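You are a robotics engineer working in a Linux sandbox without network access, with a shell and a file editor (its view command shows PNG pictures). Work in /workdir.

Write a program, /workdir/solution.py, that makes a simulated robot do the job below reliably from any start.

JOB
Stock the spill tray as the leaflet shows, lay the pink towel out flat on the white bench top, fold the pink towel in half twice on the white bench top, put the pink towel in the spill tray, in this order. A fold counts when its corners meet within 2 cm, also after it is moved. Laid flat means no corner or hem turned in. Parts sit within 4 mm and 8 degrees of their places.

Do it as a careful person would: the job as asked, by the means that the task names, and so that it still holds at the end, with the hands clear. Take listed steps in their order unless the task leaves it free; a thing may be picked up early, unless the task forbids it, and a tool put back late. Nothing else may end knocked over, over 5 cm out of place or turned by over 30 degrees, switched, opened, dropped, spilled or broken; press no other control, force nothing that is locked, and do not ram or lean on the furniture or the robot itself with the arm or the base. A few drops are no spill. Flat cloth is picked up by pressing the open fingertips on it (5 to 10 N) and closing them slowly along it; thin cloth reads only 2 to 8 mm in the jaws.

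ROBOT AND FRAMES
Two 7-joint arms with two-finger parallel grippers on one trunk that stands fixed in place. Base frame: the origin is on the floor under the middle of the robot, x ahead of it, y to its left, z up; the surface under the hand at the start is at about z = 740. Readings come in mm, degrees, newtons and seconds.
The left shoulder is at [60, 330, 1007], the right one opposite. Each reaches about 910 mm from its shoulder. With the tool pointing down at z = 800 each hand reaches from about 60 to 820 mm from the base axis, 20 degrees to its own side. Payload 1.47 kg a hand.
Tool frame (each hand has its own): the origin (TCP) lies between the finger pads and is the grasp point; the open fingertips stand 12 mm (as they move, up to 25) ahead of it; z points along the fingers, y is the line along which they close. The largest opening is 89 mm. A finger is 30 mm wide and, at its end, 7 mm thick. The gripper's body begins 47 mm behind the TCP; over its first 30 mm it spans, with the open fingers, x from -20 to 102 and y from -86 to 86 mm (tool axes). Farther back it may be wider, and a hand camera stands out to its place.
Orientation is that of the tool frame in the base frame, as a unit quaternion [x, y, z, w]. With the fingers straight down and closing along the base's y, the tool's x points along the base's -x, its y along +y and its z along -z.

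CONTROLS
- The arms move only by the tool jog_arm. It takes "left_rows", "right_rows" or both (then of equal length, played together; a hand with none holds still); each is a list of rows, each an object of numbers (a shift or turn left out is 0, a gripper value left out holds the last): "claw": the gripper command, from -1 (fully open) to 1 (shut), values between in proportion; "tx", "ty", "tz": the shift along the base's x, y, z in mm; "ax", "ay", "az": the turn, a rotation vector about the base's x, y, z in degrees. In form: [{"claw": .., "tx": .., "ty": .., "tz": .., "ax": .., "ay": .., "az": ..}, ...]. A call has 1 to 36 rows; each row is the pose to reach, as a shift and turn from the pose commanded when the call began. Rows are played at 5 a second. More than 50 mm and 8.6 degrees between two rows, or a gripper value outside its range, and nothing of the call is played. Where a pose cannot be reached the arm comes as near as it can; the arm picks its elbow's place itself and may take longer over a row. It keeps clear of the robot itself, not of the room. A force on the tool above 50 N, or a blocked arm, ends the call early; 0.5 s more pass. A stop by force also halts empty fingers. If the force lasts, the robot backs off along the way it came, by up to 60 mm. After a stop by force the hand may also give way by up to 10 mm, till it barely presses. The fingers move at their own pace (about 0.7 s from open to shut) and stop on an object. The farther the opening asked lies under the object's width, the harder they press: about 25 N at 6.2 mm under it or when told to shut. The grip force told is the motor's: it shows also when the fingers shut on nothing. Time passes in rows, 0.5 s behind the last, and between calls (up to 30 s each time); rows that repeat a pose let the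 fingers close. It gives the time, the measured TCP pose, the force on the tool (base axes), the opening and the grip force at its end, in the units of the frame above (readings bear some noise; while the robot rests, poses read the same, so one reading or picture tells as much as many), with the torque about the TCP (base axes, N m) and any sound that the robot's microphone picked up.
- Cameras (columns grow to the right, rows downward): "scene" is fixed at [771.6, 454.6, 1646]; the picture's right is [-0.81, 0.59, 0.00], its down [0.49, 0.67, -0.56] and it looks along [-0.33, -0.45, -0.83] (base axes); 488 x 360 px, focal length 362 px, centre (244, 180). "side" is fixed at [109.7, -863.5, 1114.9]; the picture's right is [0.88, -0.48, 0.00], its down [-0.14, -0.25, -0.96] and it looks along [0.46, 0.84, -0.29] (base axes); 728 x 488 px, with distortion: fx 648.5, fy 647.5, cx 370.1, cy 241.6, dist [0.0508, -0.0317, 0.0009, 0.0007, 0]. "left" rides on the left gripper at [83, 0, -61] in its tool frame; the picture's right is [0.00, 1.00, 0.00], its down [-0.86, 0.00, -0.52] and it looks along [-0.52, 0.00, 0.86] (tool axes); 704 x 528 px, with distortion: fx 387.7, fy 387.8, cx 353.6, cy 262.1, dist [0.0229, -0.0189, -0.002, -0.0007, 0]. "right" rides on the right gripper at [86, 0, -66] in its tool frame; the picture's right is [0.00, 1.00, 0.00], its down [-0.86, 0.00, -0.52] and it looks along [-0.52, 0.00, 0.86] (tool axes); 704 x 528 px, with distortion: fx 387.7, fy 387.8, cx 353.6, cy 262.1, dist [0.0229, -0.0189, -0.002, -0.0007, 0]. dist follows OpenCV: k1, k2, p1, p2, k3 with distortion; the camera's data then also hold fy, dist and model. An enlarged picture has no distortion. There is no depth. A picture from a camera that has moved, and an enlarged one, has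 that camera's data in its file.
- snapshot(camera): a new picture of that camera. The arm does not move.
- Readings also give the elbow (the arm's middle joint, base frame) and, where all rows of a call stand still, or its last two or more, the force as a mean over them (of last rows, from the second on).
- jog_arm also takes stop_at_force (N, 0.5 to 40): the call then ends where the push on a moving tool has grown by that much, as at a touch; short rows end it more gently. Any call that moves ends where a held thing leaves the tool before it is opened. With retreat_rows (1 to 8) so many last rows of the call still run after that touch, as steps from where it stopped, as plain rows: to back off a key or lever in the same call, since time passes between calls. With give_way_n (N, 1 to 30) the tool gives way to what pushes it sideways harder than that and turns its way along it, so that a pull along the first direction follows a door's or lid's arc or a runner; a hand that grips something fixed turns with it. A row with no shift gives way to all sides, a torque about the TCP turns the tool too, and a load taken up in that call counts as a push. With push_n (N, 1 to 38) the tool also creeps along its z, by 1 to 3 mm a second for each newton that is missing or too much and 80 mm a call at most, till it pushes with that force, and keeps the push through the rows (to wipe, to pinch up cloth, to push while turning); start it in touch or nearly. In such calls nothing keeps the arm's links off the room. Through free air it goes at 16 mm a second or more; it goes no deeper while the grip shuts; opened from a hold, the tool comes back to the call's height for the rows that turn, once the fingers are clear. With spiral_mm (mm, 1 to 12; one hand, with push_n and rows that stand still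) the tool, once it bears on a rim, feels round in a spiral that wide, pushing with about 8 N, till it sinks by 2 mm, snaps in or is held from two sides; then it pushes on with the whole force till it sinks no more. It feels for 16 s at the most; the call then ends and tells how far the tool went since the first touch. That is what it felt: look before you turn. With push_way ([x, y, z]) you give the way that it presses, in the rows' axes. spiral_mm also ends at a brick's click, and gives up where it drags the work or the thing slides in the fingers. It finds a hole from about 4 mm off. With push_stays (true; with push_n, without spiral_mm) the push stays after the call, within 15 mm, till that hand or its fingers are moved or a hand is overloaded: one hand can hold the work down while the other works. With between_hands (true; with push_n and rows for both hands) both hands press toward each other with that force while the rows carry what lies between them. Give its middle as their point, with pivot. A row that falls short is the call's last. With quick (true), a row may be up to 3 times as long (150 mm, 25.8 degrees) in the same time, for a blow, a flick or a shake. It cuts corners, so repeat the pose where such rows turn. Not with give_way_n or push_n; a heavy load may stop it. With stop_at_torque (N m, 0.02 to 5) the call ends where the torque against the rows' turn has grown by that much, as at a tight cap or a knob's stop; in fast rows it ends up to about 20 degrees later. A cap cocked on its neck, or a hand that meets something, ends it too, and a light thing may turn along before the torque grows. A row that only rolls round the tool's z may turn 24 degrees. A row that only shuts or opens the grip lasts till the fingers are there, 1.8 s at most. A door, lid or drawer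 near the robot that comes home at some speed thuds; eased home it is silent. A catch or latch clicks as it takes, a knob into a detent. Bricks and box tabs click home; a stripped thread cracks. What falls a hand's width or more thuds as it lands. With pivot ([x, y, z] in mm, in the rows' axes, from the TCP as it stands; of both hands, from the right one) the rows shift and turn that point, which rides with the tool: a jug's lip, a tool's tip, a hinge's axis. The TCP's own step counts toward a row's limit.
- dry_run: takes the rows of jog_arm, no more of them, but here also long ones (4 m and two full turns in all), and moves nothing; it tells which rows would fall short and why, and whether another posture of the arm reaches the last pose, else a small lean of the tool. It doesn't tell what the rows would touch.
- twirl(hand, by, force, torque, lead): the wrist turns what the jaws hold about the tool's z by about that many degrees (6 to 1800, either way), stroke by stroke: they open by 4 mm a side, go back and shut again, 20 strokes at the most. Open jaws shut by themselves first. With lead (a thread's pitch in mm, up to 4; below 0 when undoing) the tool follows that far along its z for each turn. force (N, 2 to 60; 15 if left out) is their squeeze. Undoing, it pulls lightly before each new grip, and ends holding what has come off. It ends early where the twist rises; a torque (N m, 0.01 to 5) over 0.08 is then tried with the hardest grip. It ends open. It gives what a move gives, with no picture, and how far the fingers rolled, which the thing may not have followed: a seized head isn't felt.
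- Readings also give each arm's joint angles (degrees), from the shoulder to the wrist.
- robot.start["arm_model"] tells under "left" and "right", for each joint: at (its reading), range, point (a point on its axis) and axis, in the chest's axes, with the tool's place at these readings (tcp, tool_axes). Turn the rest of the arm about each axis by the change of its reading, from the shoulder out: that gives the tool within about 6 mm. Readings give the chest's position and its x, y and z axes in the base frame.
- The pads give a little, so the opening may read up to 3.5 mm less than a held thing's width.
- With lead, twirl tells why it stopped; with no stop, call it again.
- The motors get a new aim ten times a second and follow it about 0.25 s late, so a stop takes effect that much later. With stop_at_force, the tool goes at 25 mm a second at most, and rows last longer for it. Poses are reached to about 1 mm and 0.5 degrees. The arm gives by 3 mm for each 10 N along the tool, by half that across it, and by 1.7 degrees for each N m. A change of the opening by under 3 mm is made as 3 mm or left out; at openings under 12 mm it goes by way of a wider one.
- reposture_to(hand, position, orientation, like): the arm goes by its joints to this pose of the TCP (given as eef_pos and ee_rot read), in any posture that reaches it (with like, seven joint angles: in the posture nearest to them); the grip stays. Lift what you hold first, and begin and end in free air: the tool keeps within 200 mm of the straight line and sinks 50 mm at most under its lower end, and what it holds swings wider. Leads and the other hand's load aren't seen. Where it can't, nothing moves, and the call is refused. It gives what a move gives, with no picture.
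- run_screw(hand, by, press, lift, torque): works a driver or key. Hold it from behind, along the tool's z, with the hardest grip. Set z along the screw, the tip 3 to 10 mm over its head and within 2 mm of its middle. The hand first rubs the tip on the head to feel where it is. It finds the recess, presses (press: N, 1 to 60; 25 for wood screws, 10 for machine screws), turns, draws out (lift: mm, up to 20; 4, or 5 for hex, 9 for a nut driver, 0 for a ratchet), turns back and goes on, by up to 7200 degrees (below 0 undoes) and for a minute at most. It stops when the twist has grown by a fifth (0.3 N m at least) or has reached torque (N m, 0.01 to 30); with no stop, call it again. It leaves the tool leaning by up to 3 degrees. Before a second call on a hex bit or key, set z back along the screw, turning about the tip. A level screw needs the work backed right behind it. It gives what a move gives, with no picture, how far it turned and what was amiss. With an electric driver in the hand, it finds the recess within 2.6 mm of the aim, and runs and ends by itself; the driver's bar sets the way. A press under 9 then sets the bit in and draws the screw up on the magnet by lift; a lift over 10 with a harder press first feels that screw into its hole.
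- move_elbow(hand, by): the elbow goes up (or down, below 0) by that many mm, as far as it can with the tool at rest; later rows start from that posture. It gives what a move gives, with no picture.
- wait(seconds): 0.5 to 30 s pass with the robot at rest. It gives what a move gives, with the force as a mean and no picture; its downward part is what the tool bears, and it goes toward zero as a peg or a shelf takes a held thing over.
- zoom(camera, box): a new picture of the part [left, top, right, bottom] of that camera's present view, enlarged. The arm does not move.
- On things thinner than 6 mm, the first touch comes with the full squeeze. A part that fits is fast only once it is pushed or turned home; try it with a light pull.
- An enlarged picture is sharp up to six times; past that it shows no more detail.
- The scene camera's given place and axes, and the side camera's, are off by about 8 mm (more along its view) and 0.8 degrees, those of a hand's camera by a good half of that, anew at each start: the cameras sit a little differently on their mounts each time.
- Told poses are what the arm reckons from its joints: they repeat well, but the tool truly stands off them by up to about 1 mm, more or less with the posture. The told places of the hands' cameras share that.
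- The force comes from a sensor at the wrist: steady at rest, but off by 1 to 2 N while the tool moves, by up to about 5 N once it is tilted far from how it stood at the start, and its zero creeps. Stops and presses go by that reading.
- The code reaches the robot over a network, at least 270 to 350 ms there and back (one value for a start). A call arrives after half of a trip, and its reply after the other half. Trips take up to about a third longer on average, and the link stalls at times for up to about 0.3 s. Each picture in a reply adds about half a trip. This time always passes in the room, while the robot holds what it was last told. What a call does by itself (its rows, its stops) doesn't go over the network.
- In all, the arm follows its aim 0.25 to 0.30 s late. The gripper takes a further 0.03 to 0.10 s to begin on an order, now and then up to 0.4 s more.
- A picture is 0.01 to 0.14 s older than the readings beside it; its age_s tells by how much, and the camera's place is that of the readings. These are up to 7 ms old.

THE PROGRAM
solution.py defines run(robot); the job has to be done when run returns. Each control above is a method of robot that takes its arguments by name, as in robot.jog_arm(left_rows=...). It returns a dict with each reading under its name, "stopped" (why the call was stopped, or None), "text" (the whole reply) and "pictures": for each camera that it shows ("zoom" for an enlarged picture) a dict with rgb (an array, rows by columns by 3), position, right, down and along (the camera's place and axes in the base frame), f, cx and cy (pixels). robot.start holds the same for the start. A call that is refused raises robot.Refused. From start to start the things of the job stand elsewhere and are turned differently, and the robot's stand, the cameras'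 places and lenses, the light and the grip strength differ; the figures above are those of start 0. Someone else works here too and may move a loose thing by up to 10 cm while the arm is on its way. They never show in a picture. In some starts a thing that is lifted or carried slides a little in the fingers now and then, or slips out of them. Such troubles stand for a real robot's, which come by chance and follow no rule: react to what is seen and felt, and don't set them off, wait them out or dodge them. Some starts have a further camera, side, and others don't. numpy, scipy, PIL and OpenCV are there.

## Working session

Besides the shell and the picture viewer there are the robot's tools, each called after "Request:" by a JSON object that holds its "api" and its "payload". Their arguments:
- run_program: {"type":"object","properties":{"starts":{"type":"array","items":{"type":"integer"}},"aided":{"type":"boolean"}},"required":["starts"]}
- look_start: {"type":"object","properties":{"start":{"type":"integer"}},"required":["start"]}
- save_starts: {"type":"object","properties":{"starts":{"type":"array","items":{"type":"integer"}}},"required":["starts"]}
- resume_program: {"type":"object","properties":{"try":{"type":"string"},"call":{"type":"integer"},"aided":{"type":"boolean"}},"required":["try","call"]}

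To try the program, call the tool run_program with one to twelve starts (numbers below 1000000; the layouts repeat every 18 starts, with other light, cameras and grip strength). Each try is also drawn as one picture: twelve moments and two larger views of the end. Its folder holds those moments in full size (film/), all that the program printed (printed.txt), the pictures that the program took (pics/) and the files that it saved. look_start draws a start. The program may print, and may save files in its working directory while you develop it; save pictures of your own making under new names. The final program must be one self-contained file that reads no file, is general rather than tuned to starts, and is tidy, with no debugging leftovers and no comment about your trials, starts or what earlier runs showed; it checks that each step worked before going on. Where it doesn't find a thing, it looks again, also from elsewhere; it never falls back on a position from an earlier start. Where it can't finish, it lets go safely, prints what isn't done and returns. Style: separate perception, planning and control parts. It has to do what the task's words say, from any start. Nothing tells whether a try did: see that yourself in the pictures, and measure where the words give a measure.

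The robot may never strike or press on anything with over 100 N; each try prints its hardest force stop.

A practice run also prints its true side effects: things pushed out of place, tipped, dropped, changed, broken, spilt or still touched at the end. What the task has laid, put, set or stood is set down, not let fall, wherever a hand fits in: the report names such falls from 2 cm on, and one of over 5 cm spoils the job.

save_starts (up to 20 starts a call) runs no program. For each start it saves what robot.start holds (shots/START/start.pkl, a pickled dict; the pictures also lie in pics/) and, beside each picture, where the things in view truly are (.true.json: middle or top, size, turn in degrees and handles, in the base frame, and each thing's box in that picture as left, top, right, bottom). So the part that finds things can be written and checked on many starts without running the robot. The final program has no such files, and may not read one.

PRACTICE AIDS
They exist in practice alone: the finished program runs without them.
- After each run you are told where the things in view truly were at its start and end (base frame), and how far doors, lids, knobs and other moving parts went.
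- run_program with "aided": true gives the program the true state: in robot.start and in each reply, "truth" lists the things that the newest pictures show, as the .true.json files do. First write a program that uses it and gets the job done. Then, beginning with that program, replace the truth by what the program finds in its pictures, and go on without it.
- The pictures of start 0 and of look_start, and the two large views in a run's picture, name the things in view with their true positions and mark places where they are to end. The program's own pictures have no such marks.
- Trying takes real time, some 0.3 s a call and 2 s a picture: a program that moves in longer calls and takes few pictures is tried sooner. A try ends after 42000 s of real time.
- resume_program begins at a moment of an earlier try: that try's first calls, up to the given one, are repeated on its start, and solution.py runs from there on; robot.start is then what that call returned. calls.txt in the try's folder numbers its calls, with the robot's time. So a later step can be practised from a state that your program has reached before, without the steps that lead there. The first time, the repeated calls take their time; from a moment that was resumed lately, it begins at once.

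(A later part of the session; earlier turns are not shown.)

Request:
{"api": "run_program", "payload": {"starts": [108,109,110,111,112,113,114,115,116,117,118,119]}}

```text
start 108: the program ran to its end; ended at 2821 s after 1218 calls; force stops 0; side effects: none; picture: runs/133_start108/film.png
truly, at the start (base frame, mm): spill tray middle [490.0, -303.0, 756.0], turned -81.0 degrees; disinfectant bottle middle [702.0, 285.0, 796.0], turned -88.0 degrees; absorbent shaker middle [304.0, 374.0, 785.0], turned -3.0 degrees; glove pack middle [615.0, 338.0, 782.0], turned 157.0 degrees; waste bag roll middle [610.0, 0.0, 787.0], turned -9.0 degrees; wipe pack middle [514.0, 270.0, 777.0], turned 22.0 degrees; pink towel middle [468.0, 81.0, 760.0], its own corners [[483.0, 97.0, 743.0], [551.0, -11.0, 743.0], [387.0, -33.0, 743.0], [435.0, 246.0, 743.0]], 34% lying open; white bench top top [628.0, -30.0, 740.0], turned -90.0 degrees; spill tray top [456.0, -308.0, 744.0], turned -81.0 degrees; leaflet middle [799.0, -242.0, 873.0], turned -96.0 degrees
truly, at the end (base frame, mm): spill tray middle [490.0, -303.0, 756.0], turned -81.0 degrees; disinfectant bottle middle [572.0, -191.0, 800.0], turned 116.0 degrees; absorbent shaker middle [580.0, -245.0, 789.0], turned -159.0 degrees; glove pack middle [589.0, -295.0, 786.0], turned -81.0 degrees; waste bag roll middle [595.0, -336.0, 791.0], turned -135.0 degrees; wipe pack middle [603.0, -382.0, 781.0], turned -171.0 degrees; pink towel middle [464.0, -315.0, 756.0], its own corners [[391.0, -228.0, 750.0], [385.0, -232.0, 762.0], [392.0, -236.0, 770.0], [386.0, -238.0, 747.0]], 25% lying open; white bench top top [628.0, -30.0, 740.0], turned -90.0 degrees; spill tray top [456.0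, -308.0, 744.0], turned -81.0 degrees
On the bench: 3 corners seen, within 8.2 mm.
In the tray: 3 corners seen, within 19.2 mm.
On the bench: 3 corners seen, within 13.9 mm.
In the tray: 3 corners seen, within 17.1 mm.
On the bench: 4 corners seen, within 12.5 mm.
In the tray: 4 corners seen, within 22.0 mm.
On the bench: 4 corners seen, within 11.4 mm.
In the tray: 4 corners seen, within 12.5 mm.
Done: the tray is stocked, and the folded towel lies in it.

start 109: the program ran to its end; ended at 3126 s after 1385 calls; force stops 0; side effects: none; picture: runs/133_start109/film.png
truly, at the start (base frame, mm): spill tray middle [484.0, -271.0, 756.0], turned 16.0 degrees; disinfectant bottle middle [358.0, 153.0, 796.0], turned -14.0 degrees; absorbent shaker middle [449.0, 480.0, 785.0], turned -115.0 degrees; glove pack middle [440.0, 267.0, 782.0], turned 145.0 degrees; waste bag roll middle [531.0, 184.0, 787.0], turned 37.0 degrees; wipe pack middle [663.0, 102.0, 777.0], turned -154.0 degrees; pink towel middle [420.0, -36.0, 759.0], its own corners [[440.0, -5.0, 743.0], [484.0, -128.0, 743.0], [335.0, -146.0, 743.0], [368.0, 123.0, 743.0]], 35% lying open; white bench top top [628.0, -80.0, 740.0], turned -90.0 degrees; spill tray top [494.0, -304.0, 744.0], turned 16.0 degrees
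truly, at the end (base frame, mm): spill tray middle [484.0, -271.0, 756.0], turned 16.0 degrees; disinfectant bottle middle [365.0, -204.0, 800.0], turned -88.0 degrees; absorbent shaker middle [419.0, -188.0, 789.0], turned -131.0 degrees; glove pack middle [466.0, -174.0, 786.0], turned 16.0 degrees; waste bag roll middle [506.0, -163.0, 791.0], turned -6.0 degrees; wipe pack middle [551.0, -148.0, 781.0], turned -164.0 degrees; pink towel middle [496.0, -288.0, 759.0], its own corners [[435.0, -379.0, 758.0], [442.0, -350.0, 747.0], [444.0, -381.0, 747.0], [433.0, -380.0, 750.0]], 25% lying open; white bench top top [628.0, -80.0, 740.0], turned -90.0 degrees; spill tray top [494.0, -304.0, 744.0], turned 16.0 degrees
On the bench: 4 corners seen, within 14.1 mm.
In the tray: 3 corners seen, within 18.0 mm.
On the bench: 3 corners seen, within 16.8 mm.
In the tray: 3 corners seen, within 6.3 mm.
On the bench: 3 corners seen, within 11.4 mm.
In the tray: 2 corners seen, within 8.5 mm.
On the bench: 4 corners seen, within 16.4 mm.
On the bench: 3 corners seen, within 13.4 mm.
On the bench: 3 corners seen, within 12.4 mm.
In the tray: 4 corners seen, within 20.6 mm.
On the bench: 4 corners seen, within 14.3 mm.
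In the tray: 3 corners seen, within 10.4 mm.
Done: the tray is stocked, and the folded towel lies in it.

start 110: the program ran to its end; ended at 1563 s after 724 calls; force stops 0; side effects: none; picture: runs/133_start110/film.png
truly, at the start (base frame, mm): spill tray middle [429.0, -270.0, 756.0], turned 54.0 degrees; disinfectant bottle middle [503.0, 354.0, 796.0], turned -141.0 degrees; absorbent shaker middle [464.0, 249.0, 785.0], turned 12.0 degrees; glove pack middle [371.0, 421.0, 782.0], turned -113.0 degrees; waste bag roll middle [417.0, 346.0, 787.0], turned -64.0 degrees; wipe pack middle [677.0, 159.0, 777.0], turned -98.0 degrees; pink towel middle [420.0, 26.0, 761.0], its own corners [[448.0, 39.0, 743.0], [465.0, -98.0, 743.0], [296.0, -46.0, 743.0], [453.0, 50.0, 806.0]], 30% lying open; white bench top top [578.0, -80.0, 740.0], turned -90.0 degrees; spill tray top [457.0, -290.0, 744.0], turned 54.0 degrees; leaflet middle [740.0, -155.0, 873.0], turned -89.0 degrees
truly, at the end (base frame, mm): spill tray middle [429.0, -270.0, 756.0], turned 54.0 degrees; disinfectant bottle middle [294.0, -291.0, 800.0], turned -159.0 degrees; absorbent shaker middle [325.0, -246.0, 789.0], turned 21.0 degrees; glove pack middle [355.0, -206.0, 786.0], turned 54.0 degrees; waste bag roll middle [379.0, -171.0, 791.0], turned -91.0 degrees; wipe pack middle [407.0, -135.0, 781.0], turned -126.0 degrees; pink towel middle [456.0, -283.0, 756.0], its own corners [[452.0, -395.0, 753.0], [447.0, -397.0, 760.0], [450.0, -383.0, 766.0], [455.0, -398.0, 747.0]], 26% lying open; white bench top top [578.0, -80.0, 740.0], turned -90.0 degrees; spill tray top [457.0, -290.0, 744.0], turned 54.0 degrees
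On the bench: 4 corners seen, within 25.1 mm.
On the bench: 4 corners seen, within 11.4 mm.
In the tray: 4 corners seen, within 15.8 mm.
Done: the tray is stocked, and the folded towel lies in it.

start 111: the program ran to its end; ended at 2464 s after 1084 calls; force stops 0; side effects: none; picture: runs/133_start111/film.png
truly, at the start (base frame, mm): spill tray middle [477.0, -353.0, 756.0], turned -91.0 degrees; disinfectant bottle middle [304.0, 134.0, 796.0], turned -58.0 degrees; absorbent shaker middle [432.0, 260.0, 785.0], turned -72.0 degrees; glove pack middle [598.0, 238.0, 782.0], turned -166.0 degrees; waste bag roll middle [513.0, 22.0, 787.0], turned 0.0 degrees; wipe pack middle [591.0, -93.0, 777.0], turned -55.0 degrees; pink towel middle [350.0, -32.0, 760.0], its own corners [[371.0, -8.0, 743.0], [414.0, -140.0, 743.0], [258.0, -130.0, 746.0], [331.0, 135.0, 761.0]], 34% lying open; white bench top top [578.0, -130.0, 740.0], turned -90.0 degrees; spill tray top [442.0, -353.0, 744.0], turned -91.0 degrees
truly, at the end (base frame, mm): spill tray middle [477.0, -353.0, 756.0], turned -91.0 degrees; disinfectant bottle middle [576.0, -260.0, 800.0], turned 94.0 degrees; absorbent shaker middle [575.0, -314.0, 789.0], turned 139.0 degrees; glove pack middle [574.0, -364.0, 786.0], turned 89.0 degrees; waste bag roll middle [573.0, -405.0, 791.0], turned -136.0 degrees; wipe pack middle [574.0, -451.0, 781.0], turned 179.0 degrees; pink towel middle [449.0, -353.0, 756.0], its own corners [[393.0, -256.0, 759.0], [391.0, -253.0, 753.0], [388.0, -258.0, 747.0], [389.0, -270.0, 767.0]], 26% lying open; white bench top top [578.0, -130.0, 740.0], turned -90.0 degrees; spill tray top [442.0, -353.0, 744.0], turned -91.0 degrees
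On the bench: 4 corners seen, within 12.4 mm.
In the tray: 4 corners seen, within 19.6 mm.
On the bench: 3 corners seen, within 9.0 mm.
In the tray: 2 corners seen, within 1.4 mm.
On the bench: 3 corners seen, within 13.9 mm.
In the tray: 2 corners seen, within 6.7 mm.
On the bench: 4 corners seen, within 12.0 mm.
In the tray: 4 corners seen, within 16.1 mm.
Done: the tray is stocked, and the folded towel lies in it.

start 112: the program ran to its end; ended at 7721 s after 3245 calls; force stops 0; side effects: none; picture: runs/133_start112/film.png
truly, at the start (base frame, mm): spill tray middle [388.0, -199.0, 756.0], turned -179.0 degrees; disinfectant bottle middle [307.0, 213.0, 796.0], turned -99.0 degrees; absorbent shaker middle [555.0, 251.0, 785.0], turned 101.0 degrees; glove pack middle [404.0, 327.0, 782.0], turned 59.0 degrees; waste bag roll middle [578.0, 158.0, 787.0], turned -79.0 degrees; wipe pack middle [603.0, 422.0, 777.0], turned 69.0 degrees; pink towel middle [388.0, 94.0, 758.0], its own corners [[414.0, 114.0, 743.0], [454.0, -22.0, 743.0], [296.0, -16.0, 743.0], [369.0, 263.0, 743.0]], 38% lying open; white bench top top [578.0, -30.0, 740.0], turned -90.0 degrees; spill tray top [388.0, -164.0, 744.0], turned -179.0 degrees; leaflet middle [737.0, -85.0, 873.0], turned -92.0 degrees
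truly, at the end (base frame, mm): spill tray middle [388.0, -199.0, 756.0], turned -179.0 degrees; disinfectant bottle middle [487.0, -295.0, 800.0], turned -173.0 degrees; absorbent shaker middle [432.0, -297.0, 789.0], turned 58.0 degrees; glove pack middle [381.0, -297.0, 786.0], turned 1.0 degrees; waste bag roll middle [338.0, -299.0, 791.0], turned -122.0 degrees; wipe pack middle [293.0, -301.0, 781.0], turned 1.0 degrees; pink towel middle [390.0, -158.0, 756.0], its own corners [[301.0, -219.0, 747.0], [303.0, -214.0, 770.0], [291.0, -216.0, 757.0], [288.0, -216.0, 750.0]], 25% lying open; white bench top top [578.0, -30.0, 740.0], turned -90.0 degrees; spill tray top [388.0, -164.0, 744.0], turned -179.0 degrees
On the bench: 4 corners seen, within 11.4 mm.
In the tray: 4 corners seen, within 23.7 mm.
On the bench: 4 corners seen, within 23.8 mm.
On the bench: 4 corners seen, within 11.0 mm.
In the tray: 4 corners seen, within 24.4 mm.
On the bench: 3 corners seen, within 15.8 mm.
In the tray: 2 corners seen, within 18.0 mm.
On the bench: 3 corners seen, within 19.2 mm.
On the bench: 3 corners seen, within 19.4 mm.
On the bench: 3 corners seen, within 25.5 mm.
On the bench: 3 corners seen, within 8.0 mm.
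On the bench: 4 corners seen, within 8.5 mm.
In the tray: 4 corners seen, within 19.0 mm.
On the bench: 3 corners seen, within 19.1 mm.
On the bench: 4 corners seen, within 13.9 mm.
On the bench: 4 corners seen, within 47.7 mm.
On the bench: 3 corners seen, within 16.0 mm.
In the tray: 4 corners seen, within 21.2 mm.
On the bench: 4 corners seen, within 12.2 mm.
In the tray: 4 corners seen, within 15.1 mm.
Done: the tray is stocked, and the folded towel lies in it.

start 113: the program ran to its end; ended at 1292 s after 589 calls; force stops 0; side effects: none; picture: runs/133_start113/film.png
truly, at the start (base frame, mm): spill tray middle [544.0, -403.0, 756.0], turned 38.0 degrees; disinfectant bottle middle [695.0, 284.0, 796.0], turned -37.0 degrees; absorbent shaker middle [441.0, 190.0, 785.0], turned 105.0 degrees; glove pack middle [758.0, 162.0, 782.0], turned -99.0 degrees; waste bag roll middle [746.0, -96.0, 787.0], turned 18.0 degrees; wipe pack middle [499.0, -160.0, 777.0], turned 79.0 degrees; pink towel middle [468.0, 37.0, 761.0], its own corners [[481.0, 65.0, 743.0], [559.0, -49.0, 743.0], [397.0, -85.0, 743.0], [471.0, 85.0, 805.0]], 29% lying open; white bench top top [678.0, -130.0, 740.0], turned -90.0 degrees; spill tray top [565.0, -430.0, 744.0], turned 38.0 degrees
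truly, at the end (base frame, mm): spill tray middle [544.0, -403.0, 756.0], turned 38.0 degrees; disinfectant bottle middle [408.0, -385.0, 800.0], turned -29.0 degrees; absorbent shaker middle [451.0, -352.0, 789.0], turned 52.0 degrees; glove pack middle [490.0, -320.0, 786.0], turned -142.0 degrees; waste bag roll middle [524.0, -294.0, 791.0], turned 26.0 degrees; wipe pack middle [560.0, -266.0, 781.0], turned 128.0 degrees; pink towel middle [564.0, -424.0, 756.0], its own corners [[534.0, -528.0, 747.0], [533.0, -520.0, 766.0], [521.0, -532.0, 757.0], [519.0, -531.0, 752.0]], 26% lying open; white bench top top [678.0, -130.0, 740.0], turned -90.0 degrees; spill tray top [565.0, -430.0, 744.0], turned 38.0 degrees
On the bench: 3 corners seen, within 16.1 mm.
In the tray: 3 corners seen, within 20.1 mm.
On the bench: 4 corners seen, within 17.3 mm.
In the tray: 4 corners seen, within 17.3 mm.
Done: the tray is stocked, and the folded towel lies in it.

start 114: the program ran to its end; ended at 2104 s after 895 calls; force stops 0; side effects: none; picture: runs/133_start114/film.png
truly, at the start (base frame, mm): spill tray middle [459.0, -249.0, 756.0], turned 113.0 degrees; disinfectant bottle middle [452.0, 320.0, 796.0], turned -176.0 degrees; absorbent shaker middle [687.0, 292.0, 785.0], turned 66.0 degrees; glove pack middle [488.0, 69.0, 782.0], turned 42.0 degrees; waste bag roll middle [359.0, 245.0, 787.0], turned -103.0 degrees; wipe pack middle [509.0, -20.0, 777.0], turned -80.0 degrees; pink towel middle [352.0, 43.0, 759.0], its own corners [[378.0, 67.0, 743.0], [414.0, -67.0, 743.0], [264.0, -63.0, 743.0], [337.0, 101.0, 777.0]], 33% lying open; white bench top top [578.0, -80.0, 740.0], turned -90.0 degrees; spill tray top [491.0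, -235.0, 744.0], turned 113.0 degrees; leaflet middle [750.0, -210.0, 873.0], turned -91.0 degrees
truly, at the end (base frame, mm): spill tray middle [459.0, -249.0, 756.0], turned 113.0 degrees; disinfectant bottle middle [406.0, -376.0, 800.0], turned -122.0 degrees; absorbent shaker middle [386.0, -327.0, 789.0], turned 119.0 degrees; glove pack middle [365.0, -279.0, 786.0], turned 113.0 degrees; waste bag roll middle [350.0, -242.0, 791.0], turned -65.0 degrees; wipe pack middle [331.0, -199.0, 781.0], turned -67.0 degrees; pink towel middle [496.0, -239.0, 756.0], its own corners [[404.0, -184.0, 747.0], [407.0, -185.0, 770.0], [403.0, -168.0, 758.0], [401.0, -172.0, 750.0]], 26% lying open; white bench top top [578.0, -80.0, 740.0], turned -90.0 degrees; spill tray top [491.0, -235.0, 744.0], turned 113.0 degrees
On the bench: 4 corners seen, within 26.3 mm.
On the bench: 3 corners seen, within 12.5 mm.
In the tray: 3 corners seen, within 21.0 mm.
On the bench: 4 corners seen, within 12.5 mm.
In the tray: 4 corners seen, within 17.5 mm.
Done: the tray is stocked, and the folded towel lies in it.

start 115: the program ran to its end; ended at 938 s after 431 calls; force stops 0; side effects: none; picture: runs/133_start115/film.png
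truly, at the start (base frame, mm): spill tray middle [535.0, -371.0, 756.0], turned 117.0 degrees; disinfectant bottle middle [429.0, 226.0, 796.0], turned 31.0 degrees; absorbent shaker middle [671.0, 198.0, 785.0], turned -61.0 degrees; glove pack middle [837.0, 176.0, 782.0], turned -168.0 degrees; waste bag roll middle [572.0, -154.0, 787.0], turned -56.0 degrees; wipe pack middle [577.0, 311.0, 777.0], turned -154.0 degrees; pink towel middle [522.0, 19.0, 760.0], its own corners [[540.0, 43.0, 743.0], [610.0, -70.0, 743.0], [456.0, -109.0, 743.0], [522.0, 76.0, 806.0]], 33% lying open; white bench top top [678.0, -130.0, 740.0], turned -90.0 degrees; spill tray top [565.0, -355.0, 744.0], turned 117.0 degrees
truly, at the end (base frame, mm): spill tray middle [535.0, -371.0, 756.0], turned 117.0 degrees; disinfectant bottle middle [490.0, -501.0, 800.0], turned 88.0 degrees; absorbent shaker middle [466.0, -451.0, 789.0], turned -6.0 degrees; glove pack middle [444.0, -408.0, 786.0], turned 117.0 degrees; waste bag roll middle [424.0, -371.0, 791.0], turned -48.0 degrees; wipe pack middle [403.0, -329.0, 781.0], turned 27.0 degrees; pink towel middle [555.0, -346.0, 757.0], its own corners [[651.0, -404.0, 764.0], [647.0, -395.0, 747.0], [643.0, -410.0, 749.0], [655.0, -411.0, 755.0]], 26% lying open; white bench top top [678.0, -130.0, 740.0], turned -90.0 degrees; spill tray top [565.0, -355.0, 744.0], turned 117.0 degrees
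On the bench: 3 corners seen, within 12.0 mm.
In the tray: 4 corners seen, within 18.0 mm.
Done: the tray is stocked, and the folded towel lies in it.

start 116: the program ran to its end; ended at 169 s after 103 calls; force stops 0; side effects: none; picture: runs/133_start116/film.png
truly, at the start (base frame, mm): spill tray middle [554.0, -505.0, 756.0], turned -27.0 degrees; disinfectant bottle middle [822.0, 118.0, 796.0], turned 69.0 degrees; absorbent shaker middle [655.0, 259.0, 785.0], turned 141.0 degrees; glove pack middle [398.0, 232.0, 782.0], turned 106.0 degrees; waste bag roll middle [607.0, 342.0, 787.0], turned 57.0 degrees; wipe pack middle [687.0, 168.0, 777.0], turned 147.0 degrees; pink towel middle [465.0, -22.0, 759.0], its own corners [[483.0, -9.0, 743.0], [546.0, -127.0, 743.0], [380.0, -135.0, 743.0], [472.0, 124.0, 743.0]], 36% lying open; white bench top top [678.0, -130.0, 740.0], turned -90.0 degrees; spill tray top [538.0, -536.0, 744.0], turned -27.0 degrees
truly, at the end (base frame, mm): spill tray middle [554.0, -505.0, 756.0], turned -27.0 degrees; disinfectant bottle middle [822.0, 118.0, 796.0], turned 69.0 degrees; absorbent shaker middle [655.0, 259.0, 785.0], turned 141.0 degrees; glove pack middle [398.0, 232.0, 782.0], turned 106.0 degrees; waste bag roll middle [607.0, 342.0, 787.0], turned 57.0 degrees; wipe pack middle [687.0, 168.0, 777.0], turned 147.0 degrees; pink towel middle [465.0, -22.0, 759.0], its own corners [[483.0, -9.0, 743.0], [546.0, -127.0, 743.0], [380.0, -135.0, 743.0], [472.0, 124.0, 743.0]], 36% lying open; white bench top top [678.0, -130.0, 740.0], turned -90.0 degrees; spill tray top [538.0, -536.0, 744.0], turned -27.0 degrees
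Stopped: the disinfectant bottle is not in its pocket. Not done: put the disinfectant bottle in its pocket; put the absorbent shaker in its pocket; put the glove pack in its pocket; put the waste bag roll in its pocket; put the wipe pack in its pocket; lay the towel out flat; fold it in half; fold it in half again; put it in the tray.

start 117: the program ran to its end; ended at 3433 s after 1545 calls; force stops 0; side effects: none; picture: runs/133_start117/film.png
truly, at the start (base frame, mm): spill tray middle [578.0, -310.0, 756.0], turned 1.0 degrees; disinfectant bottle middle [434.0, 280.0, 796.0], turned -34.0 degrees; absorbent shaker middle [378.0, 50.0, 785.0], turned -171.0 degrees; glove pack middle [555.0, 99.0, 782.0], turned -133.0 degrees; waste bag roll middle [645.0, -96.0, 787.0], turned 115.0 degrees; wipe pack middle [609.0, 207.0, 777.0], turned -59.0 degrees; pink towel middle [479.0, -63.0, 760.0], its own corners [[503.0, -29.0, 743.0], [553.0, -155.0, 743.0], [384.0, -171.0, 743.0], [480.0, -6.0, 794.0]], 30% lying open; white bench top top [678.0, -180.0, 740.0], turned -90.0 degrees; spill tray top [578.0, -345.0, 744.0], turned 1.0 degrees
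truly, at the end (base frame, mm): spill tray middle [578.0, -310.0, 756.0], turned 1.0 degrees; disinfectant bottle middle [479.0, -214.0, 800.0], turned -93.0 degrees; absorbent shaker middle [534.0, -213.0, 789.0], turned 70.0 degrees; glove pack middle [586.0, -211.0, 786.0], turned -179.0 degrees; waste bag roll middle [626.0, -211.0, 791.0], turned 85.0 degrees; wipe pack middle [673.0, -210.0, 781.0], turned -89.0 degrees; pink towel middle [589.0, -339.0, 757.0], its own corners [[499.0, -395.0, 747.0], [490.0, -396.0, 770.0], [485.0, -395.0, 757.0], [488.0, -386.0, 749.0]], 26% lying open; white bench top top [678.0, -180.0, 740.0], turned -90.0 degrees; spill tray top [578.0, -345.0, 744.0], turned 1.0 degrees
On the bench: 3 corners seen, within 14.1 mm.
In the tray: 4 corners seen, within 23.8 mm.
On the bench: 3 corners seen, within 14.4 mm.
In the tray: 4 corners seen, within 20.4 mm.
On the bench: 3 corners seen, within 14.8 mm.
In the tray: 4 corners seen, within 21.0 mm.
On the bench: 4 corners seen, within 14.3 mm.
In the tray: 3 corners seen, within 20.1 mm.
On the bench: 4 corners seen, within 24.0 mm.
On the bench: 4 corners seen, within 11.4 mm.
In the tray: 4 corners seen, within 19.4 mm.
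On the bench: 4 corners seen, within 9.4 mm.
In the tray: 4 corners seen, within 13.0 mm.
Done: the tray is stocked, and the folded towel lies in it.

start 118: the program ran to its end; ended at 6122 s after 2648 calls; force stops 0; side effects: none; picture: runs/133_start118/film.png
truly, at the start (base frame, mm): spill tray middle [552.0, -402.0, 756.0], turned 26.0 degrees; disinfectant bottle middle [763.0, 202.0, 796.0], turned -31.0 degrees; absorbent shaker middle [660.0, 171.0, 785.0], turned 12.0 degrees; glove pack middle [433.0, 369.0, 782.0], turned -27.0 degrees; waste bag roll middle [824.0, 286.0, 787.0], turned -118.0 degrees; wipe pack middle [688.0, 39.0, 777.0], turned -21.0 degrees; pink towel middle [449.0, -66.0, 760.0], its own corners [[476.0, -41.0, 743.0], [507.0, -177.0, 743.0], [361.0, -170.0, 743.0], [433.0, -14.0, 794.0]], 32% lying open; white bench top top [678.0, -130.0, 740.0], turned -90.0 degrees; spill tray top [566.0, -433.0, 744.0], turned 26.0 degrees
truly, at the end (base frame, mm): spill tray middle [552.0, -402.0, 756.0], turned 26.0 degrees; disinfectant bottle middle [423.0, -355.0, 800.0], turned 27.0 degrees; absorbent shaker middle [472.0, -332.0, 789.0], turned -23.0 degrees; glove pack middle [517.0, -310.0, 786.0], turned -154.0 degrees; waste bag roll middle [555.0, -292.0, 791.0], turned -138.0 degrees; wipe pack middle [596.0, -272.0, 781.0], turned -65.0 degrees; pink towel middle [571.0, -422.0, 756.0], its own corners [[517.0, -521.0, 762.0], [517.0, -514.0, 747.0], [501.0, -504.0, 750.0], [507.0, -522.0, 749.0]], 27% lying open; white bench top top [678.0, -130.0, 740.0], turned -90.0 degrees; spill tray top [566.0, -433.0, 744.0], turned 26.0 degrees
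On the bench: 3 corners seen, within 13.3 mm.
In the tray: 3 corners seen, within 22.4 mm.
On the bench: 4 corners seen, within 13.6 mm.
In the tray: 4 corners seen, within 22.4 mm.
On the bench: 3 corners seen, within 17.7 mm.
In the tray: 3 corners seen, within 20.0 mm.
On the bench: 3 corners seen, within 20.2 mm.
On the bench: 4 corners seen, within 24.1 mm.
On the bench: 3 corners seen, within 15.5 mm.
In the tray: 3 corners seen, within 10.6 mm.
On the bench: 3 corners seen, within 10.0 mm.
In the tray: 4 corners seen, within 34.5 mm.
On the bench: 3 corners seen, within 5.0 mm.
In the tray: 3 corners seen, within 20.0 mm.
On the bench: 4 corners seen, within 13.6 mm.
In the tray: 3 corners seen, within 21.1 mm.
On the bench: 3 corners seen, within 7.6 mm.
In the tray: 4 corners seen, within 21.3 mm.
On the bench: 2 corners seen, within 11.7 mm.
In the tray: 3 corners seen, within 12.0 mm.
Done: the tray is stocked, and the folded towel lies in it.

start 119: the program ran to its end; ended at 4320 s after 1851 calls; force stops 0; side effects: none; picture: runs/133_start119/film.png
truly, at the start (base frame, mm): spill tray middle [464.0, -403.0, 756.0], turned -169.0 degrees; disinfectant bottle middle [457.0, 301.0, 796.0], turned 32.0 degrees; absorbent shaker middle [670.0, 161.0, 785.0], turned 103.0 degrees; glove pack middle [444.0, 178.0, 782.0], turned 90.0 degrees; waste bag roll middle [262.0, 197.0, 787.0], turned 137.0 degrees; wipe pack middle [628.0, -170.0, 777.0], turned 75.0 degrees; pink towel middle [339.0, 33.0, 761.0], its own corners [[352.0, 64.0, 743.0], [411.0, -63.0, 743.0], [251.0, -76.0, 743.0], [391.0, 77.0, 787.0]], 28% lying open; white bench top top [578.0, -80.0, 740.0], turned -90.0 degrees; spill tray top [457.0, -369.0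, 744.0], turned -169.0 degrees; leaflet middle [767.0, -200.0, 873.0], turned -89.0 degrees
truly, at the end (base frame, mm): spill tray middle [464.0, -403.0, 756.0], turned -169.0 degrees; disinfectant bottle middle [577.0, -480.0, 800.0], turned -29.0 degrees; absorbent shaker middle [524.0, -491.0, 789.0], turned 70.0 degrees; glove pack middle [474.0, -502.0, 786.0], turned 12.0 degrees; waste bag roll middle [434.0, -508.0, 791.0], turned -110.0 degrees; wipe pack middle [388.0, -519.0, 781.0], turned 102.0 degrees; pink towel middle [464.0, -356.0, 756.0], its own corners [[387.0, -439.0, 757.0], [388.0, -439.0, 751.0], [396.0, -439.0, 747.0], [390.0, -437.0, 769.0]], 26% lying open; white bench top top [578.0, -80.0, 740.0], turned -90.0 degrees; spill tray top [457.0, -369.0, 744.0], turned -169.0 degrees
On the bench: 4 corners seen, within 24.0 mm.
On the bench: 3 corners seen, within 8.2 mm.
In the tray: 3 corners seen, within 11.0 mm.
On the bench: 4 corners seen, within 8.6 mm.
In the tray: 2 corners seen, within 6.7 mm.
On the bench: 3 corners seen, within 13.0 mm.
In the tray: 2 corners seen, within 7.3 mm.
On the bench: 4 corners seen, within 9.5 mm.
In the tray: 3 corners seen, within 9.2 mm.
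On the bench: 3 corners seen, within 26.5 mm.
On the bench: 2 corners seen, within 13.9 mm.
In the tray: 2 corners seen, within 14.6 mm.
On the bench: 4 corners seen, within 8.1 mm.
In the tray: 4 corners seen, within 10.2 mm.
Done: the tray is stocked, and the folded towel lies in it.
```

```bash
cd /workdir && sed -n 285,480p src/i_cloth_plan.py
```

```text
# Corners are looked at from these sides, counted from their diagonal, and this steeply.
SIGHTS = ((0, 84), (42, 62), (30, 42), (20, 28), (-20, 28), (0, 47), (-30, 42), (-42, 62), (0, 65))


def peering(room, hand, point, outward, elevation):
    """A hand's pose for looking at a point from that side and so steeply, or None."""
    for distance, most_slant in itertools.product((250, 310, 200), (38, 52, 62)):
        level, up = distance * heading(elevation)
        eye, slant = point + at_height(level * outward, up), (elevation - 90) * outward
        if room.obstacles.gap(np.linspace(at_height(point, TRAY_TOP + 1), eye, 30)) < 0:
            return None
        easy = middle_yaw(hand, eye)
        yaw = easy + np.clip(wrap(bearing(slant) - easy), -135, 135)
        pose = Pose(eye, yaw, slant - np.clip(slant @ heading(yaw), 12, most_slant) * heading(yaw))
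        pose = replace(pose, pos=eye - pose.axes @ CAMERA_IN_TOOL)
        if pose.pos[2] > BENCH_Z + 55 and is_steady(hand, pose) and room.fits({hand: [pose]}, FULL_OPENING, gap=20.0):
            return pose
    return None


def inspection(room, point, outward):
    """The hand that can look at a corner from the most sides, and its poses for that."""
    options = [(hand, [pose for side, elevation in SIGHTS
                       if (pose := peering(room, hand, point, turn2(side) @ outward, elevation))]) for hand in HANDS]
    return max(options, key=lambda option: len(option[1]) + 0.5 * (option[0] == "right"))


# ======================================================================================
# Planning: folding the towel and putting it in the tray
# ======================================================================================

@dataclass(frozen=True)
class Spine:
    """A spot of a fold or an edge, on the surface; the way that it faces; and the yaw and the sideways lean of a
    hand that holds it there.

    A step gives the place of the outer fingertip, ahead of that spot and above the surface, then the fingers' lean
    toward the towel, and their opening.
    """
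    pos: np.ndarray
    way: np.ndarray
    yaw: float
    splay: np.ndarray = field(default_factory=lambda: np.zeros(2))

    def pose(self, ahead, up, lean, opening):
        axes = turn3(at_height(lean * across(self.way), 0.0)) @ Pose(self.pos, self.yaw, self.splay).axes
        fingertip = self.pos + at_height(ahead * self.way, up)
        to_middle = opening / 2 * axes[:, 1] * np.sign(axes[:2, 1] @ -self.way)
        return Pose.from_axes(fingertip + to_middle - fingertip_lead(opening) * axes[:, 2], axes, self.yaw)

    def poses(self, steps):
        return [self.pose(*step) for step in steps]

    def shifted(self, shift):
        return replace(self, pos=self.pos + at_height(shift, 0.0))


def stepping(spines, steps):
    return {hand: spine.poses(steps) for hand, spine in spines.items()}


def letting_go(steps, width):
    """The steps that follow these: the inner finger stays as a backstop, so the cloth can only fall outward."""
    ahead, up, lean, _ = steps[-1]
    out, rise = width * heading(max(-lean, 0))
    return tuple((ahead + share * out, up + share * rise + higher, lean, SHUT + share * width)
                 for share, higher in ((0.22, 0), (0.44, 0), (0.67, 3), (0.86, 8), (1.0, 16)))


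# The first fold: the towel, hung by a long side, is laid out half way, and that side is brought back over it.
# The steps give the hands' distance behind the edge that lies on the bench, and their height.
LOWER_EDGE_X, LONG_SPAN = 395.0, 339.0
LAY_HALF = ((170, 90), (145, 104))
BRING_BACK = ((142, 104), (120, 110), (87, 92), (55, 64), (32, 38), (17, 18), (11, 3))
# The upper layer will lie inside the second fold, where it gains in length.
INNER_LEAD = 10.5
RIDGE_STROKE = Pinch(40.0, 3.0, 2, 0.0, 55.0)


def laying_half(room, span):
    """The lines that wipe the hanging towel's lower half over the bench's edge and draw it out."""
    front, y = room.world.front_x, max(hanging(room, span).middle[1], FOLDING_Y)
    steps = [(front - 40, TOWEL_SHORT + 50), (front - 40, TOWEL_SHORT - 75), (front + 50, TOWEL_SHORT - 75)]
    steps += [(LOWER_EDGE_X + behind, z) for behind, z in LAY_HALF]
    return [Line(np.array([x, y, LAY_Z + z]), 90.0, span) for x, z in steps]


def hold_for_halving(room, cloth, pinch):
    """A hold on a long side of the flat towel that has the cameras facing outward, or None."""
    tips = [min(cloth.tips(), key=lambda tip: norm(tip.xy - corner)) for corner in cloth.corners()]
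    for left, right in sorted((tips[:2], tips[2:]), key=lambda pair: pair[1].xy[1] - pair[0].xy[1]):
        for hold in holds_on(room, cloth, {"left": left, "right": right}, pinch):
            paths = hold.paths(laying_half(room, LONG_SPAN))
            if all(heading(paths[hand][0].yaw) @ hold.outward(hand) > 0 for hand in HANDS) and room.fits(paths, SHUT):
                return hold
    return None


def long_side(tips):
    """The long side that faces the robot, from one or both of its corners."""
    hand, tip = next(iter(tips.items()))
    way = bearing(tips["left"].xy - tips["right"].xy) if len(tips) == 2 else bearing(tip.inward) + 90 + 45 * SIDE[hand]
    middle = np.mean([tip.xy - SIDE[hand] * TOWEL_LONG / 2 * heading(way) for hand, tip in tips.items()], 0)
    return Line(at_height(middle, BENCH_Z), way, TOWEL_LONG)


def over_ridges(hold, edge):
    """The hands' poses on the diagonals of the corners that they have laid on this side."""
    inset = RIDGE_STROKE.inset / np.sqrt(2)
    middle = edge.middle[:2] + inset * heading(edge.way - 90) + INNER_LEAD * heading(edge.way)
    line = Line(at_height(middle, RIDGE_STROKE.z), edge.way, LONG_SPAN + 20 - 2 * inset)
    return {hand: path[0] for hand, path in hold.paths([line]).items()}


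def bringing_back(edge, span):
    """The lines that take the held side onto the one that lies on the bench."""
    middle = edge.middle[:2] + INNER_LEAD * heading(edge.way)
    return [Line(at_height(middle + behind * heading(edge.way - 90), LAY_Z + z), edge.way, span)
            for behind, z in BRING_BACK]


# The second fold: both hands take the strip's right end, draw the strip back till they both reach its left end,
# and turn the one over onto the other. They take it so far from its loose side, and lean apart to give the wrists room.
LANES, SPLAY, MEETING_Y = {"left": 119.0, "right": 35.0}, 12.0, 220.0
END_PINCH = Pinch(56.0, 8.0, 2, 3.5)
TAKE_END, RAISE_END = (5, 5, 12, END_PINCH.opening), (-16, 40, 8, SHUT)
DRAW_BACK = ((-203, 110, -10, SHUT), (-238, 150, -10, SHUT), (-133, 168, 0, SHUT))
TURN_OVER = ((-100, 135, 4, SHUT), (-64, 100, 10, SHUT), (-40, 55, 10, SHUT), (-27, 27, 12, SHUT), (-20, 14, 12, SHUT))
LET_END_GO = letting_go(TURN_OVER, 36.0)
SMOOTH_END = (0, 10, 0, RIDGE_STROKE.opening)
# So much cloth is gathered in the jaws, and unfolds as it is let go.
GATHERED = {"left": 21.0, "right": 16.0}


def folding(room, cloth):
    """Each hand's spot at the strip's end that is taken and at the other, and how far that is drawn; or None."""
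    last, first = cloth.straight_side(heading(180))
    way = unit(last - first)
    starts, goals = {}, {}
    for hand, lane in LANES.items():
        start, goal = (cloth.edge_near(corner - lane * across(way), end * way) for corner, end in ((first, -1), (last, 1)))
        inward = SIDE[hand] * across(way)
        starts[hand] = Spine(at_height(start, BENCH_Z), -way, wound(hand, start, bearing(inward)), SPLAY * inward)
        goals[hand] = replace(starts[hand], pos=at_height(goal - GATHERED[hand] * way, BENCH_Z + 2 * TOWEL_LAYER), way=way)
    drawn = way * min(MEETING_Y - last[1], 0)
    paths = {hand: starts[hand].poses((TAKE_END, RAISE_END))
             + goals[hand].shifted(drawn).poses(DRAW_BACK + TURN_OVER + LET_END_GO) for hand in HANDS}
    fit = way[1] > 0.95 and all(room.fits({hand: path}, END_PINCH.opening) for hand, path in paths.items())
    return (starts, goals, drawn) if fit else None


def in_step(spines, shifts):
    """The hands' spots, each shifted; across their way both are shifted alike, so as not to stretch the edge."""
    mean = np.mean(list(shifts.values()), 0)
    return {hand: spine.shifted(mean + (shifts.get(hand, mean) - mean) @ spine.way * spine.way)
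            for hand, spine in spines.items()}


# The right hand gathers the folded towel's open end into a pleat, which keeps its four corners together. The hanging
# fold is let down at one end of the well, and the fingers lean outward, so that the pleat springs open before it lands.
STACK_PINCH = Pinch(66.0, 14.0, 4, 12.5)
TAKE_STACK, STACK_LANE = (2, 6, 5, STACK_PINCH.opening), 55.0
LAY_IN = ((-186, 170, 0, SHUT), (-186, 113, 0, SHUT), (-146, 99, -10, SHUT), (-106, 72, -24, SHUT), (-72, 46, -36, SHUT),
          (-57, 34, -36, SHUT))
LET_STACK_GO = letting_go(LAY_IN, 66.0)
END_IN_WELL = 85.0
CARRY_Z = 1050.0


def swinging(start, goal):
    """The right hand's way across, high enough for the hanging towel to clear what stands in the tray."""
    return [drawn_in("right", start.toward(goal, share).at_z(CARRY_Z)) for share in np.linspace(0, 1, 9)]


def into_tray(room, cloth, way):
    """Where the folded towel's open end, which faces that way, is taken and where it is to lie in the well; or None.
    Its corners are best seen there if they lie away from the rack."""
    tray, corners = room.world.tray, cloth.side_facing(way)
    way = unit(corners[0] + corners[1] - corners[2] - corners[3])
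    edge = cloth.edge_near(corners[1] - STACK_LANE * across(way), way)
    options = []
    for end, turn in itertools.product((-1, 1), (90, -90)):
        onward = end * heading(tray.yaw)
        aside = (edge - cloth.middle) @ across(way) - 10
        xy = tray.to_base(WELL_CENTRE) + END_IN_WELL * onward + aside * across(onward)
        start = Spine(at_height(edge, BENCH_Z), way, wound("right", edge, bearing(way) + turn))
        goal = Spine(at_height(xy, TRAY_FLOOR), onward, wound("right", xy, bearing(onward) + turn))
        if room.fits_pinch({"right": start.pose(*TAKE_STACK)}, STACK_PINCH) and all(
                room.fits({"right": [goal.pose(*step)]}, step[3], gap=2.0) for step in LAY_IN + LET_STACK_GO):
            sights = inspection(room, at_height(xy + STACK_LANE * across(onward), TRAY_FLOOR), turn2(45) @ onward)[1]
            cramped = norm(goal.pose(*LAY_IN[-1]).to_base([0, 0, -WRIST_BEHIND_TCP]) - SHOULDER["right"]) < 275
            options.append((len(sights) - 1.2 * end - 10 * cramped, start, goal))
    return max(options, key=lambda option: option[0])[1:] if options else None
```

```bash
cd /workdir && cat src/q_stock.py; ls dev; ls runs/133_start116 runs/133_start116/pics | head -80 | tr '\n' ' '
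```

```text
# ======================================================================================
# The job: stocking the tray
# ======================================================================================

PECKS = 2.3 * np.array([(0, 0), (1, 0), (-1, 0), (0, 1), (0, -1), (1, 1), (-1, -1), (1, -1), (-1, 1), (2, 0), (-2, 0)])


class Stocker:
    def __init__(self, worker):
        self.worker, self.rig, self.world = worker, worker.rig, worker.world

    def stock_kit(self):
        for item in KIT:
            self.stock(item)

    def check_kit(self):
        """See that each item still stands in its pocket, and put back any that does not."""
        self.world.tray = self.worker.find_tray()
        view = self.rig.look("right")
        for item in KIT:
            pocket = self.world.pocket(item)
            if not is_seated(view, item, pocket):
                self.world.stocked.remove(item)
                top = pocket.to_base(item.height * UP)
                self.worker.look_from_above("right", viewing("right", top, 260, middle_yaw("right", top)))
                self.measure("right", item)
        self.stock_kit()

    def stock(self, item):
        """Seat an item in its pocket; if it cannot be taken for that as it is, first set it where it can."""
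        for _ in range(14):
            if item in self.world.stocked:
                return
            if item not in self.world.loose:
                self.search(item)
            direct = grasps(self.world, "right", item, self.world.loose[item], for_pocket=True)
            if not direct:
                if not self.shift(item):
                    self.make_room(item)
                continue
            grasp = self.take(item, direct[0], True)
            if grasp is not None:
                self.seat(item, grasp)
        raise Trouble(f"the {item.name} is not in its pocket")

    def shift(self, item):
        """Have either hand set the item down in a better place. False if neither can get at it."""
        options = [grasp for hand in HANDS for grasp in grasps(self.world, hand, item, self.world.loose[item])]
        grasp = self.take(item, min(options, key=lambda option: option.cost), False) if options else None
        if grasp is not None:
            self.relay(item, grasp)
        return bool(options)

    def make_room(self, item):
        """Set aside a neighbour of an item that no hand can get at; failing that, draw a lying one into the open.
        It is then looked for again."""
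        loose = self.world.loose
        distances = {other: norm(frame.pos - loose[item].pos) for other, frame in loose.items() if other != item}
        if not any(self.shift(other) for other in sorted(distances, key=distances.get) if distances[other] < 130):
            frame = loose.pop(item)
            plan = None if frame.is_upright else dragging(self.world, item, frame)
            if plan:
                self.drag(*plan)

    def drag(self, hand, pose, shift):
        self.worker.go(hand, pose.shifted(60 * UP), 0.0)
        if self.rig.move(hand, pose.shifted(-14 * UP), stop_at_force=3, speed=25):
            self.rig.move(hand, self.rig.pose(hand).shifted(shift), speed=25)
        self.rig.move(hand, self.rig.pose(hand).shifted(90 * UP), speed=80)

    def search(self, item):
        for hand in sorted(HANDS, key=lambda h: self.rig.is_at(h, parking(h))):
            self.worker.note_things(self.worker.sweep(hand) + [self.rig.look("scene")], [item], fallen=True)
            if item in self.world.loose:
                return
        raise Trouble(f"the {item.name} was not found")

    def measure(self, hand, item):
        """Look at an item from where the hand is and note it as stocked, loose or lost.
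        Returns a loose one's pose, if that could be measured exactly."""
        view = self.rig.look(hand)
        before = self.world.loose.pop(item, None)
        self.follow_others(view)
        if is_seated(view, item, self.world.pocket(item)):
            self.world.stocked.append(item)
            return None
        for score, frame in spot_item(view, item, self.world.levels_at, fallen=True)[:3]:
            exact, share = fit_top(view, item, frame) if frame.is_upright else (frame, score - 0.05)
            if score > 0.55 and share > 0.5:
                self.world.loose[item] = as_before(view, item, exact, before)
                return self.world.loose[item]
            if score > 0.8:
                self.world.loose[item] = frame
                break
        return None

    def follow_others(self, view):
        """Note where loose items that the picture shows clearly have been moved to."""
        for item, before in self.world.loose.items():
            for score, frame in spot_item(view, item, self.world.levels_at, fallen=True)[:1]:
                if score > 0.8 and 12 < norm(item_middle(item, frame) - item_middle(item, before)) < 130:
                    self.world.loose[item] = frame

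    def take(self, item, grasp, for_pocket):
        """Look, close in and grip. Returns the grasp as made, or None if the item was not as expected."""
        hand, expected = grasp.hand, self.world.loose[item]
        arrived = self.worker.go(hand, grasp.backed_off(LOOK_BACK), FULL_OPENING) != FELL_SHORT
        frame = self.measure(hand, item) if arrived else None
        if frame is None:
            self.world.failed_grasps.append(grasp)
        if frame is None or norm(frame.pos - expected.pos) > 20:
            return None
        options = [option for option in grasps(self.world, hand, item, frame, for_pocket)
                   if turn_between(option.pose, grasp.pose) < 25]
        if not options:
            return None
        grasp = min(options, key=lambda option: turn_between(option.pose, grasp.pose))
        self.rig.move(hand, grasp.backed_off(LOOK_BACK), grasp.backed_off(item.height - item.grip_height + 36.0))
        again = self.measure(hand, item)
        if again is not None and norm(item_middle(item, again) - item_middle(item, frame)) < 7:
            if not self.rig.move(hand, grasp.pose, opening=grasp.opening, stop_at_force=7):
                self.rig.settle(hand, grasp.pose)
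                self.rig.grip({hand: grasp.width + 6})
                self.rig.grip({hand: grasp.width - 7})
                if self.holds(grasp):
                    return grasp
            self.rig.grip({hand: grasp.opening})
        self.rig.move(hand, grasp.backed_off(LOOK_BACK))
        return None

    def holds(self, grasp):
        return abs(self.rig.opening(grasp.hand) - grasp.width + 0.5) < 3.5

    def carry(self, item, grasp, goal):
        """Take the held item to a pose. If it is lost on the way, rise and look for it."""
        self.worker.go(grasp.hand, goal, load=grasp.held.to_base(item_solid(item)), but=[item])
        return self.still_holds(item, grasp)

    def still_holds(self, item, grasp):
        if self.holds(grasp):
            return True
        pose = self.rig.pose(grasp.hand)
        self.rig.move(grasp.hand, drawn_in(grasp.hand, pose.shifted(60 * UP)), opening=grasp.opening)
        self.worker.look_from_above(grasp.hand, viewing(grasp.hand, at_height(pose.pos, BENCH_Z), 400, pose.yaw))
        self.measure(grasp.hand, item)
        return False

    def as_held(self, item, grasp):
        """The grasp as it now is, seen by the hand's camera."""
        return replace(grasp, pose=self.rig.pose(grasp.hand),
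                       held=spot_in_hand(self.rig.look(grasp.hand), item, grasp.held))

    def relay(self, item, grasp):
        """Set the held item down where the right hand can take it better."""
        hand = grasp.hand
        goal = relay_pose(self.world, item, grasp)
        if not self.carry(item, grasp, goal.shifted(50 * UP)):
            return
        self.rig.move(hand, goal.shifted(-12 * UP), stop_at_force=3, speed=25)
        if self.still_holds(item, grasp):
            self.rig.grip({hand: grasp.opening})
            grasp = replace(grasp, pose=self.rig.pose(hand))
            frame = grasp.pose.carrying(grasp.held)
            self.world.loose[item] = resting(item, item_middle(item, frame)[:2], frame.axes)
            self.rig.move(hand, grasp.backed_off(LOOK_BACK))

    def check_tray(self, item, grasp):
        """Refine the tray's place from a picture past the held item. False if the tray is no longer there."""
        view = self.rig.look("right")
        hiding = self.world.stocked_solids() + [view.hand_pose.carrying(grasp.held).to_base(item_solid(item))]
        tray = refine_tray(view, self.world.tray, hiding)
        self.world.tray = tray or self.world.tray
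        return tray is not None

    def bring_to_pocket(self, item, grasp):
        """Bring the held item over its pocket, along the rack's free part. Returns the grasp as it then is, or None."""
        over = pocket_pose(self.world, item).shifted((TRAY_TOP - TRAY_FLOOR + 50) * UP)
        if not self.carry(item, grasp, over.shifted(35 * heading(self.world.tray.yaw))):
            return None
        if not self.check_tray(item, grasp):
            self.relay(item, replace(grasp, pose=self.rig.pose("right")))
            self.world.tray = self.worker.find_tray()
            return None
        self.rig.move("right", pocket_pose(self.world, item).at_z(over.pos[2]), speed=60)
        return self.as_held(item, grasp) if self.still_holds(item, grasp) else None

    def seat(self, item, grasp):
        """Put the held item in its pocket and look at it there; if it will not go in, set it down again."""
        now = self.bring_to_pocket(item, grasp)
        if now is None:
            return
        swung = now.held.axes[:, 2] @ grasp.held.axes[:, 2] < 0.999
        if swung or not self.insert(item, grasp):
            if self.still_holds(item, now):
                self.relay(item, replace(now, pose=self.rig.pose("right")))
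            return
        self.rig.grip({"right": grasp.width + 16})
        self.rig.move("right", self.rig.pose("right").at_z(TRAY_FLOOR + item.grip_height + LOOK_BACK + 15))
        self.rig.grip({"right": FULL_OPENING})
        self.measure("right", item)

    def insert(self, item, grasp):
        """Lower the item till it bears; while that is on the pocket's rim, lift it and try beside. False if in vain."""
        seated = pocket_pose(self.world, item)
        over = z = self.rig.pose("right").pos[2]
        for offset in PECKS:
            goal = seated.shifted(turn2(self.world.tray.yaw) @ offset)
            self.rig.move("right", self.rig.pose("right").at_z(z), goal.at_z(z), goal.at_z(z), speed=40)
            self.rig.move("right", goal.shifted(-6 * UP), stop_at_force=4, speed=25)
            pose = self.rig.pose("right")
            if not self.holds(grasp):
                return True
            if pose.pos[2] < goal.pos[2] + 12 or pose.carrying(self.as_held(item, grasp).held).pos[2] < TRAY_FLOOR + 14:
                return True
            z = pose.pos[2] + 6
        self.rig.move("right", self.rig.pose("right").at_z(over))
        return False
W.json
b86.py
build.sh
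cc.py
common.py
cover.py
crop.py
cv.py
cv2_.py
cv3.py
cv4.py
cv5.py
cvv.py
dec.py
ds.py
ed.py
f1.py
feas.py
fp.py
fp2.py
fp3.py
fp4.py
fp5.py
fp6.py
fp7.py
fp8.py
ft.py
held.py
items.py
kinds.py
l.py
last.sh
lasts.sh
lay.py
lf.py
lg.sh
lint.py
m2.py
m3.py
mc.py
mkset.py
mkstacks.py
mock.py
montage.py
obs.py
obsv.py
old_i_cloth_plan.py.txt
old_r_towel.py.txt
opt.py
ov.py
peers.py
pk.py
pk1.py
rcrop.py
reg.py
reg2.py
reg3.py
res.sh
seat.py
seat2.py
seat3.py
sel.py
sel2.py
sets
show.py
sq.py
st.py
t1.py
t1.sh
t10.py
t11.py
t12.py
t13.py
t14.py
t15.py
t16.py
t17.py
t18.py
t19.py
t2.py
t2.sh
t3.py
t3.sh
t4.py
t5.py
t6.py
t7.py
t8.py
t9.py
tc.py
tl.sh
tt.py
v1.sh
v12.sh
var.sh
why.py
wt.py
x_all.py
x_carry.py
x_carry_old.py
x_e1.py
x_e2.py
x_e3.py
x_e4.py
x_e5.py
x_e6.py
x_gather.py
x_loop.py
x_res.py
x_rs.py
x_spy.py
x_stock.py
x_towel.py
x_tw.py
x_var.py
x_whole.py
zooms.py
zs.py
runs/133_start116: calls.txt film film.png pics printed.txt solution.py  runs/133_start116/pics: 000_left.json 000_left.png 000_right.json 000_right.png 000_scene.json 000_scene.png 000_side.json 000_side.png 007_scene.json 007_scene.png 009_right.json 009_right.png 012_right.json 012_right.png 014_right.json 014_right.png 018_right.json 018_right.png 021_right.json 021_right.png 026_left.json 026_left.png 029_left.json 029_left.png 033_left.json 033_left.png 035_left.json 035_left.png 036_scene.json 036_scene.png 040_left.json 040_left.png 042_left.json 042_left.png 046_left.json 046_left.png 048_left.json 048_left.png 052_left.json 052_left.png 054_left.json 054_left.png 058_left.json 058_left.png 060_left.json 060_left.png 064_left.json 064_left.png 066_left.json 066_left.png 070_left.json 070_left.png 072_left.json 072_left.png 076_left.json 076_left.png 078_left.json 078_left.png 082_left.json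 082_left.png 084_left.json 084_left.png 088_left.json 088_left.png 090_left.json 090_left.png 094_left.json 094_left.png 096_left.json 096_left.png 100_left.json 
```

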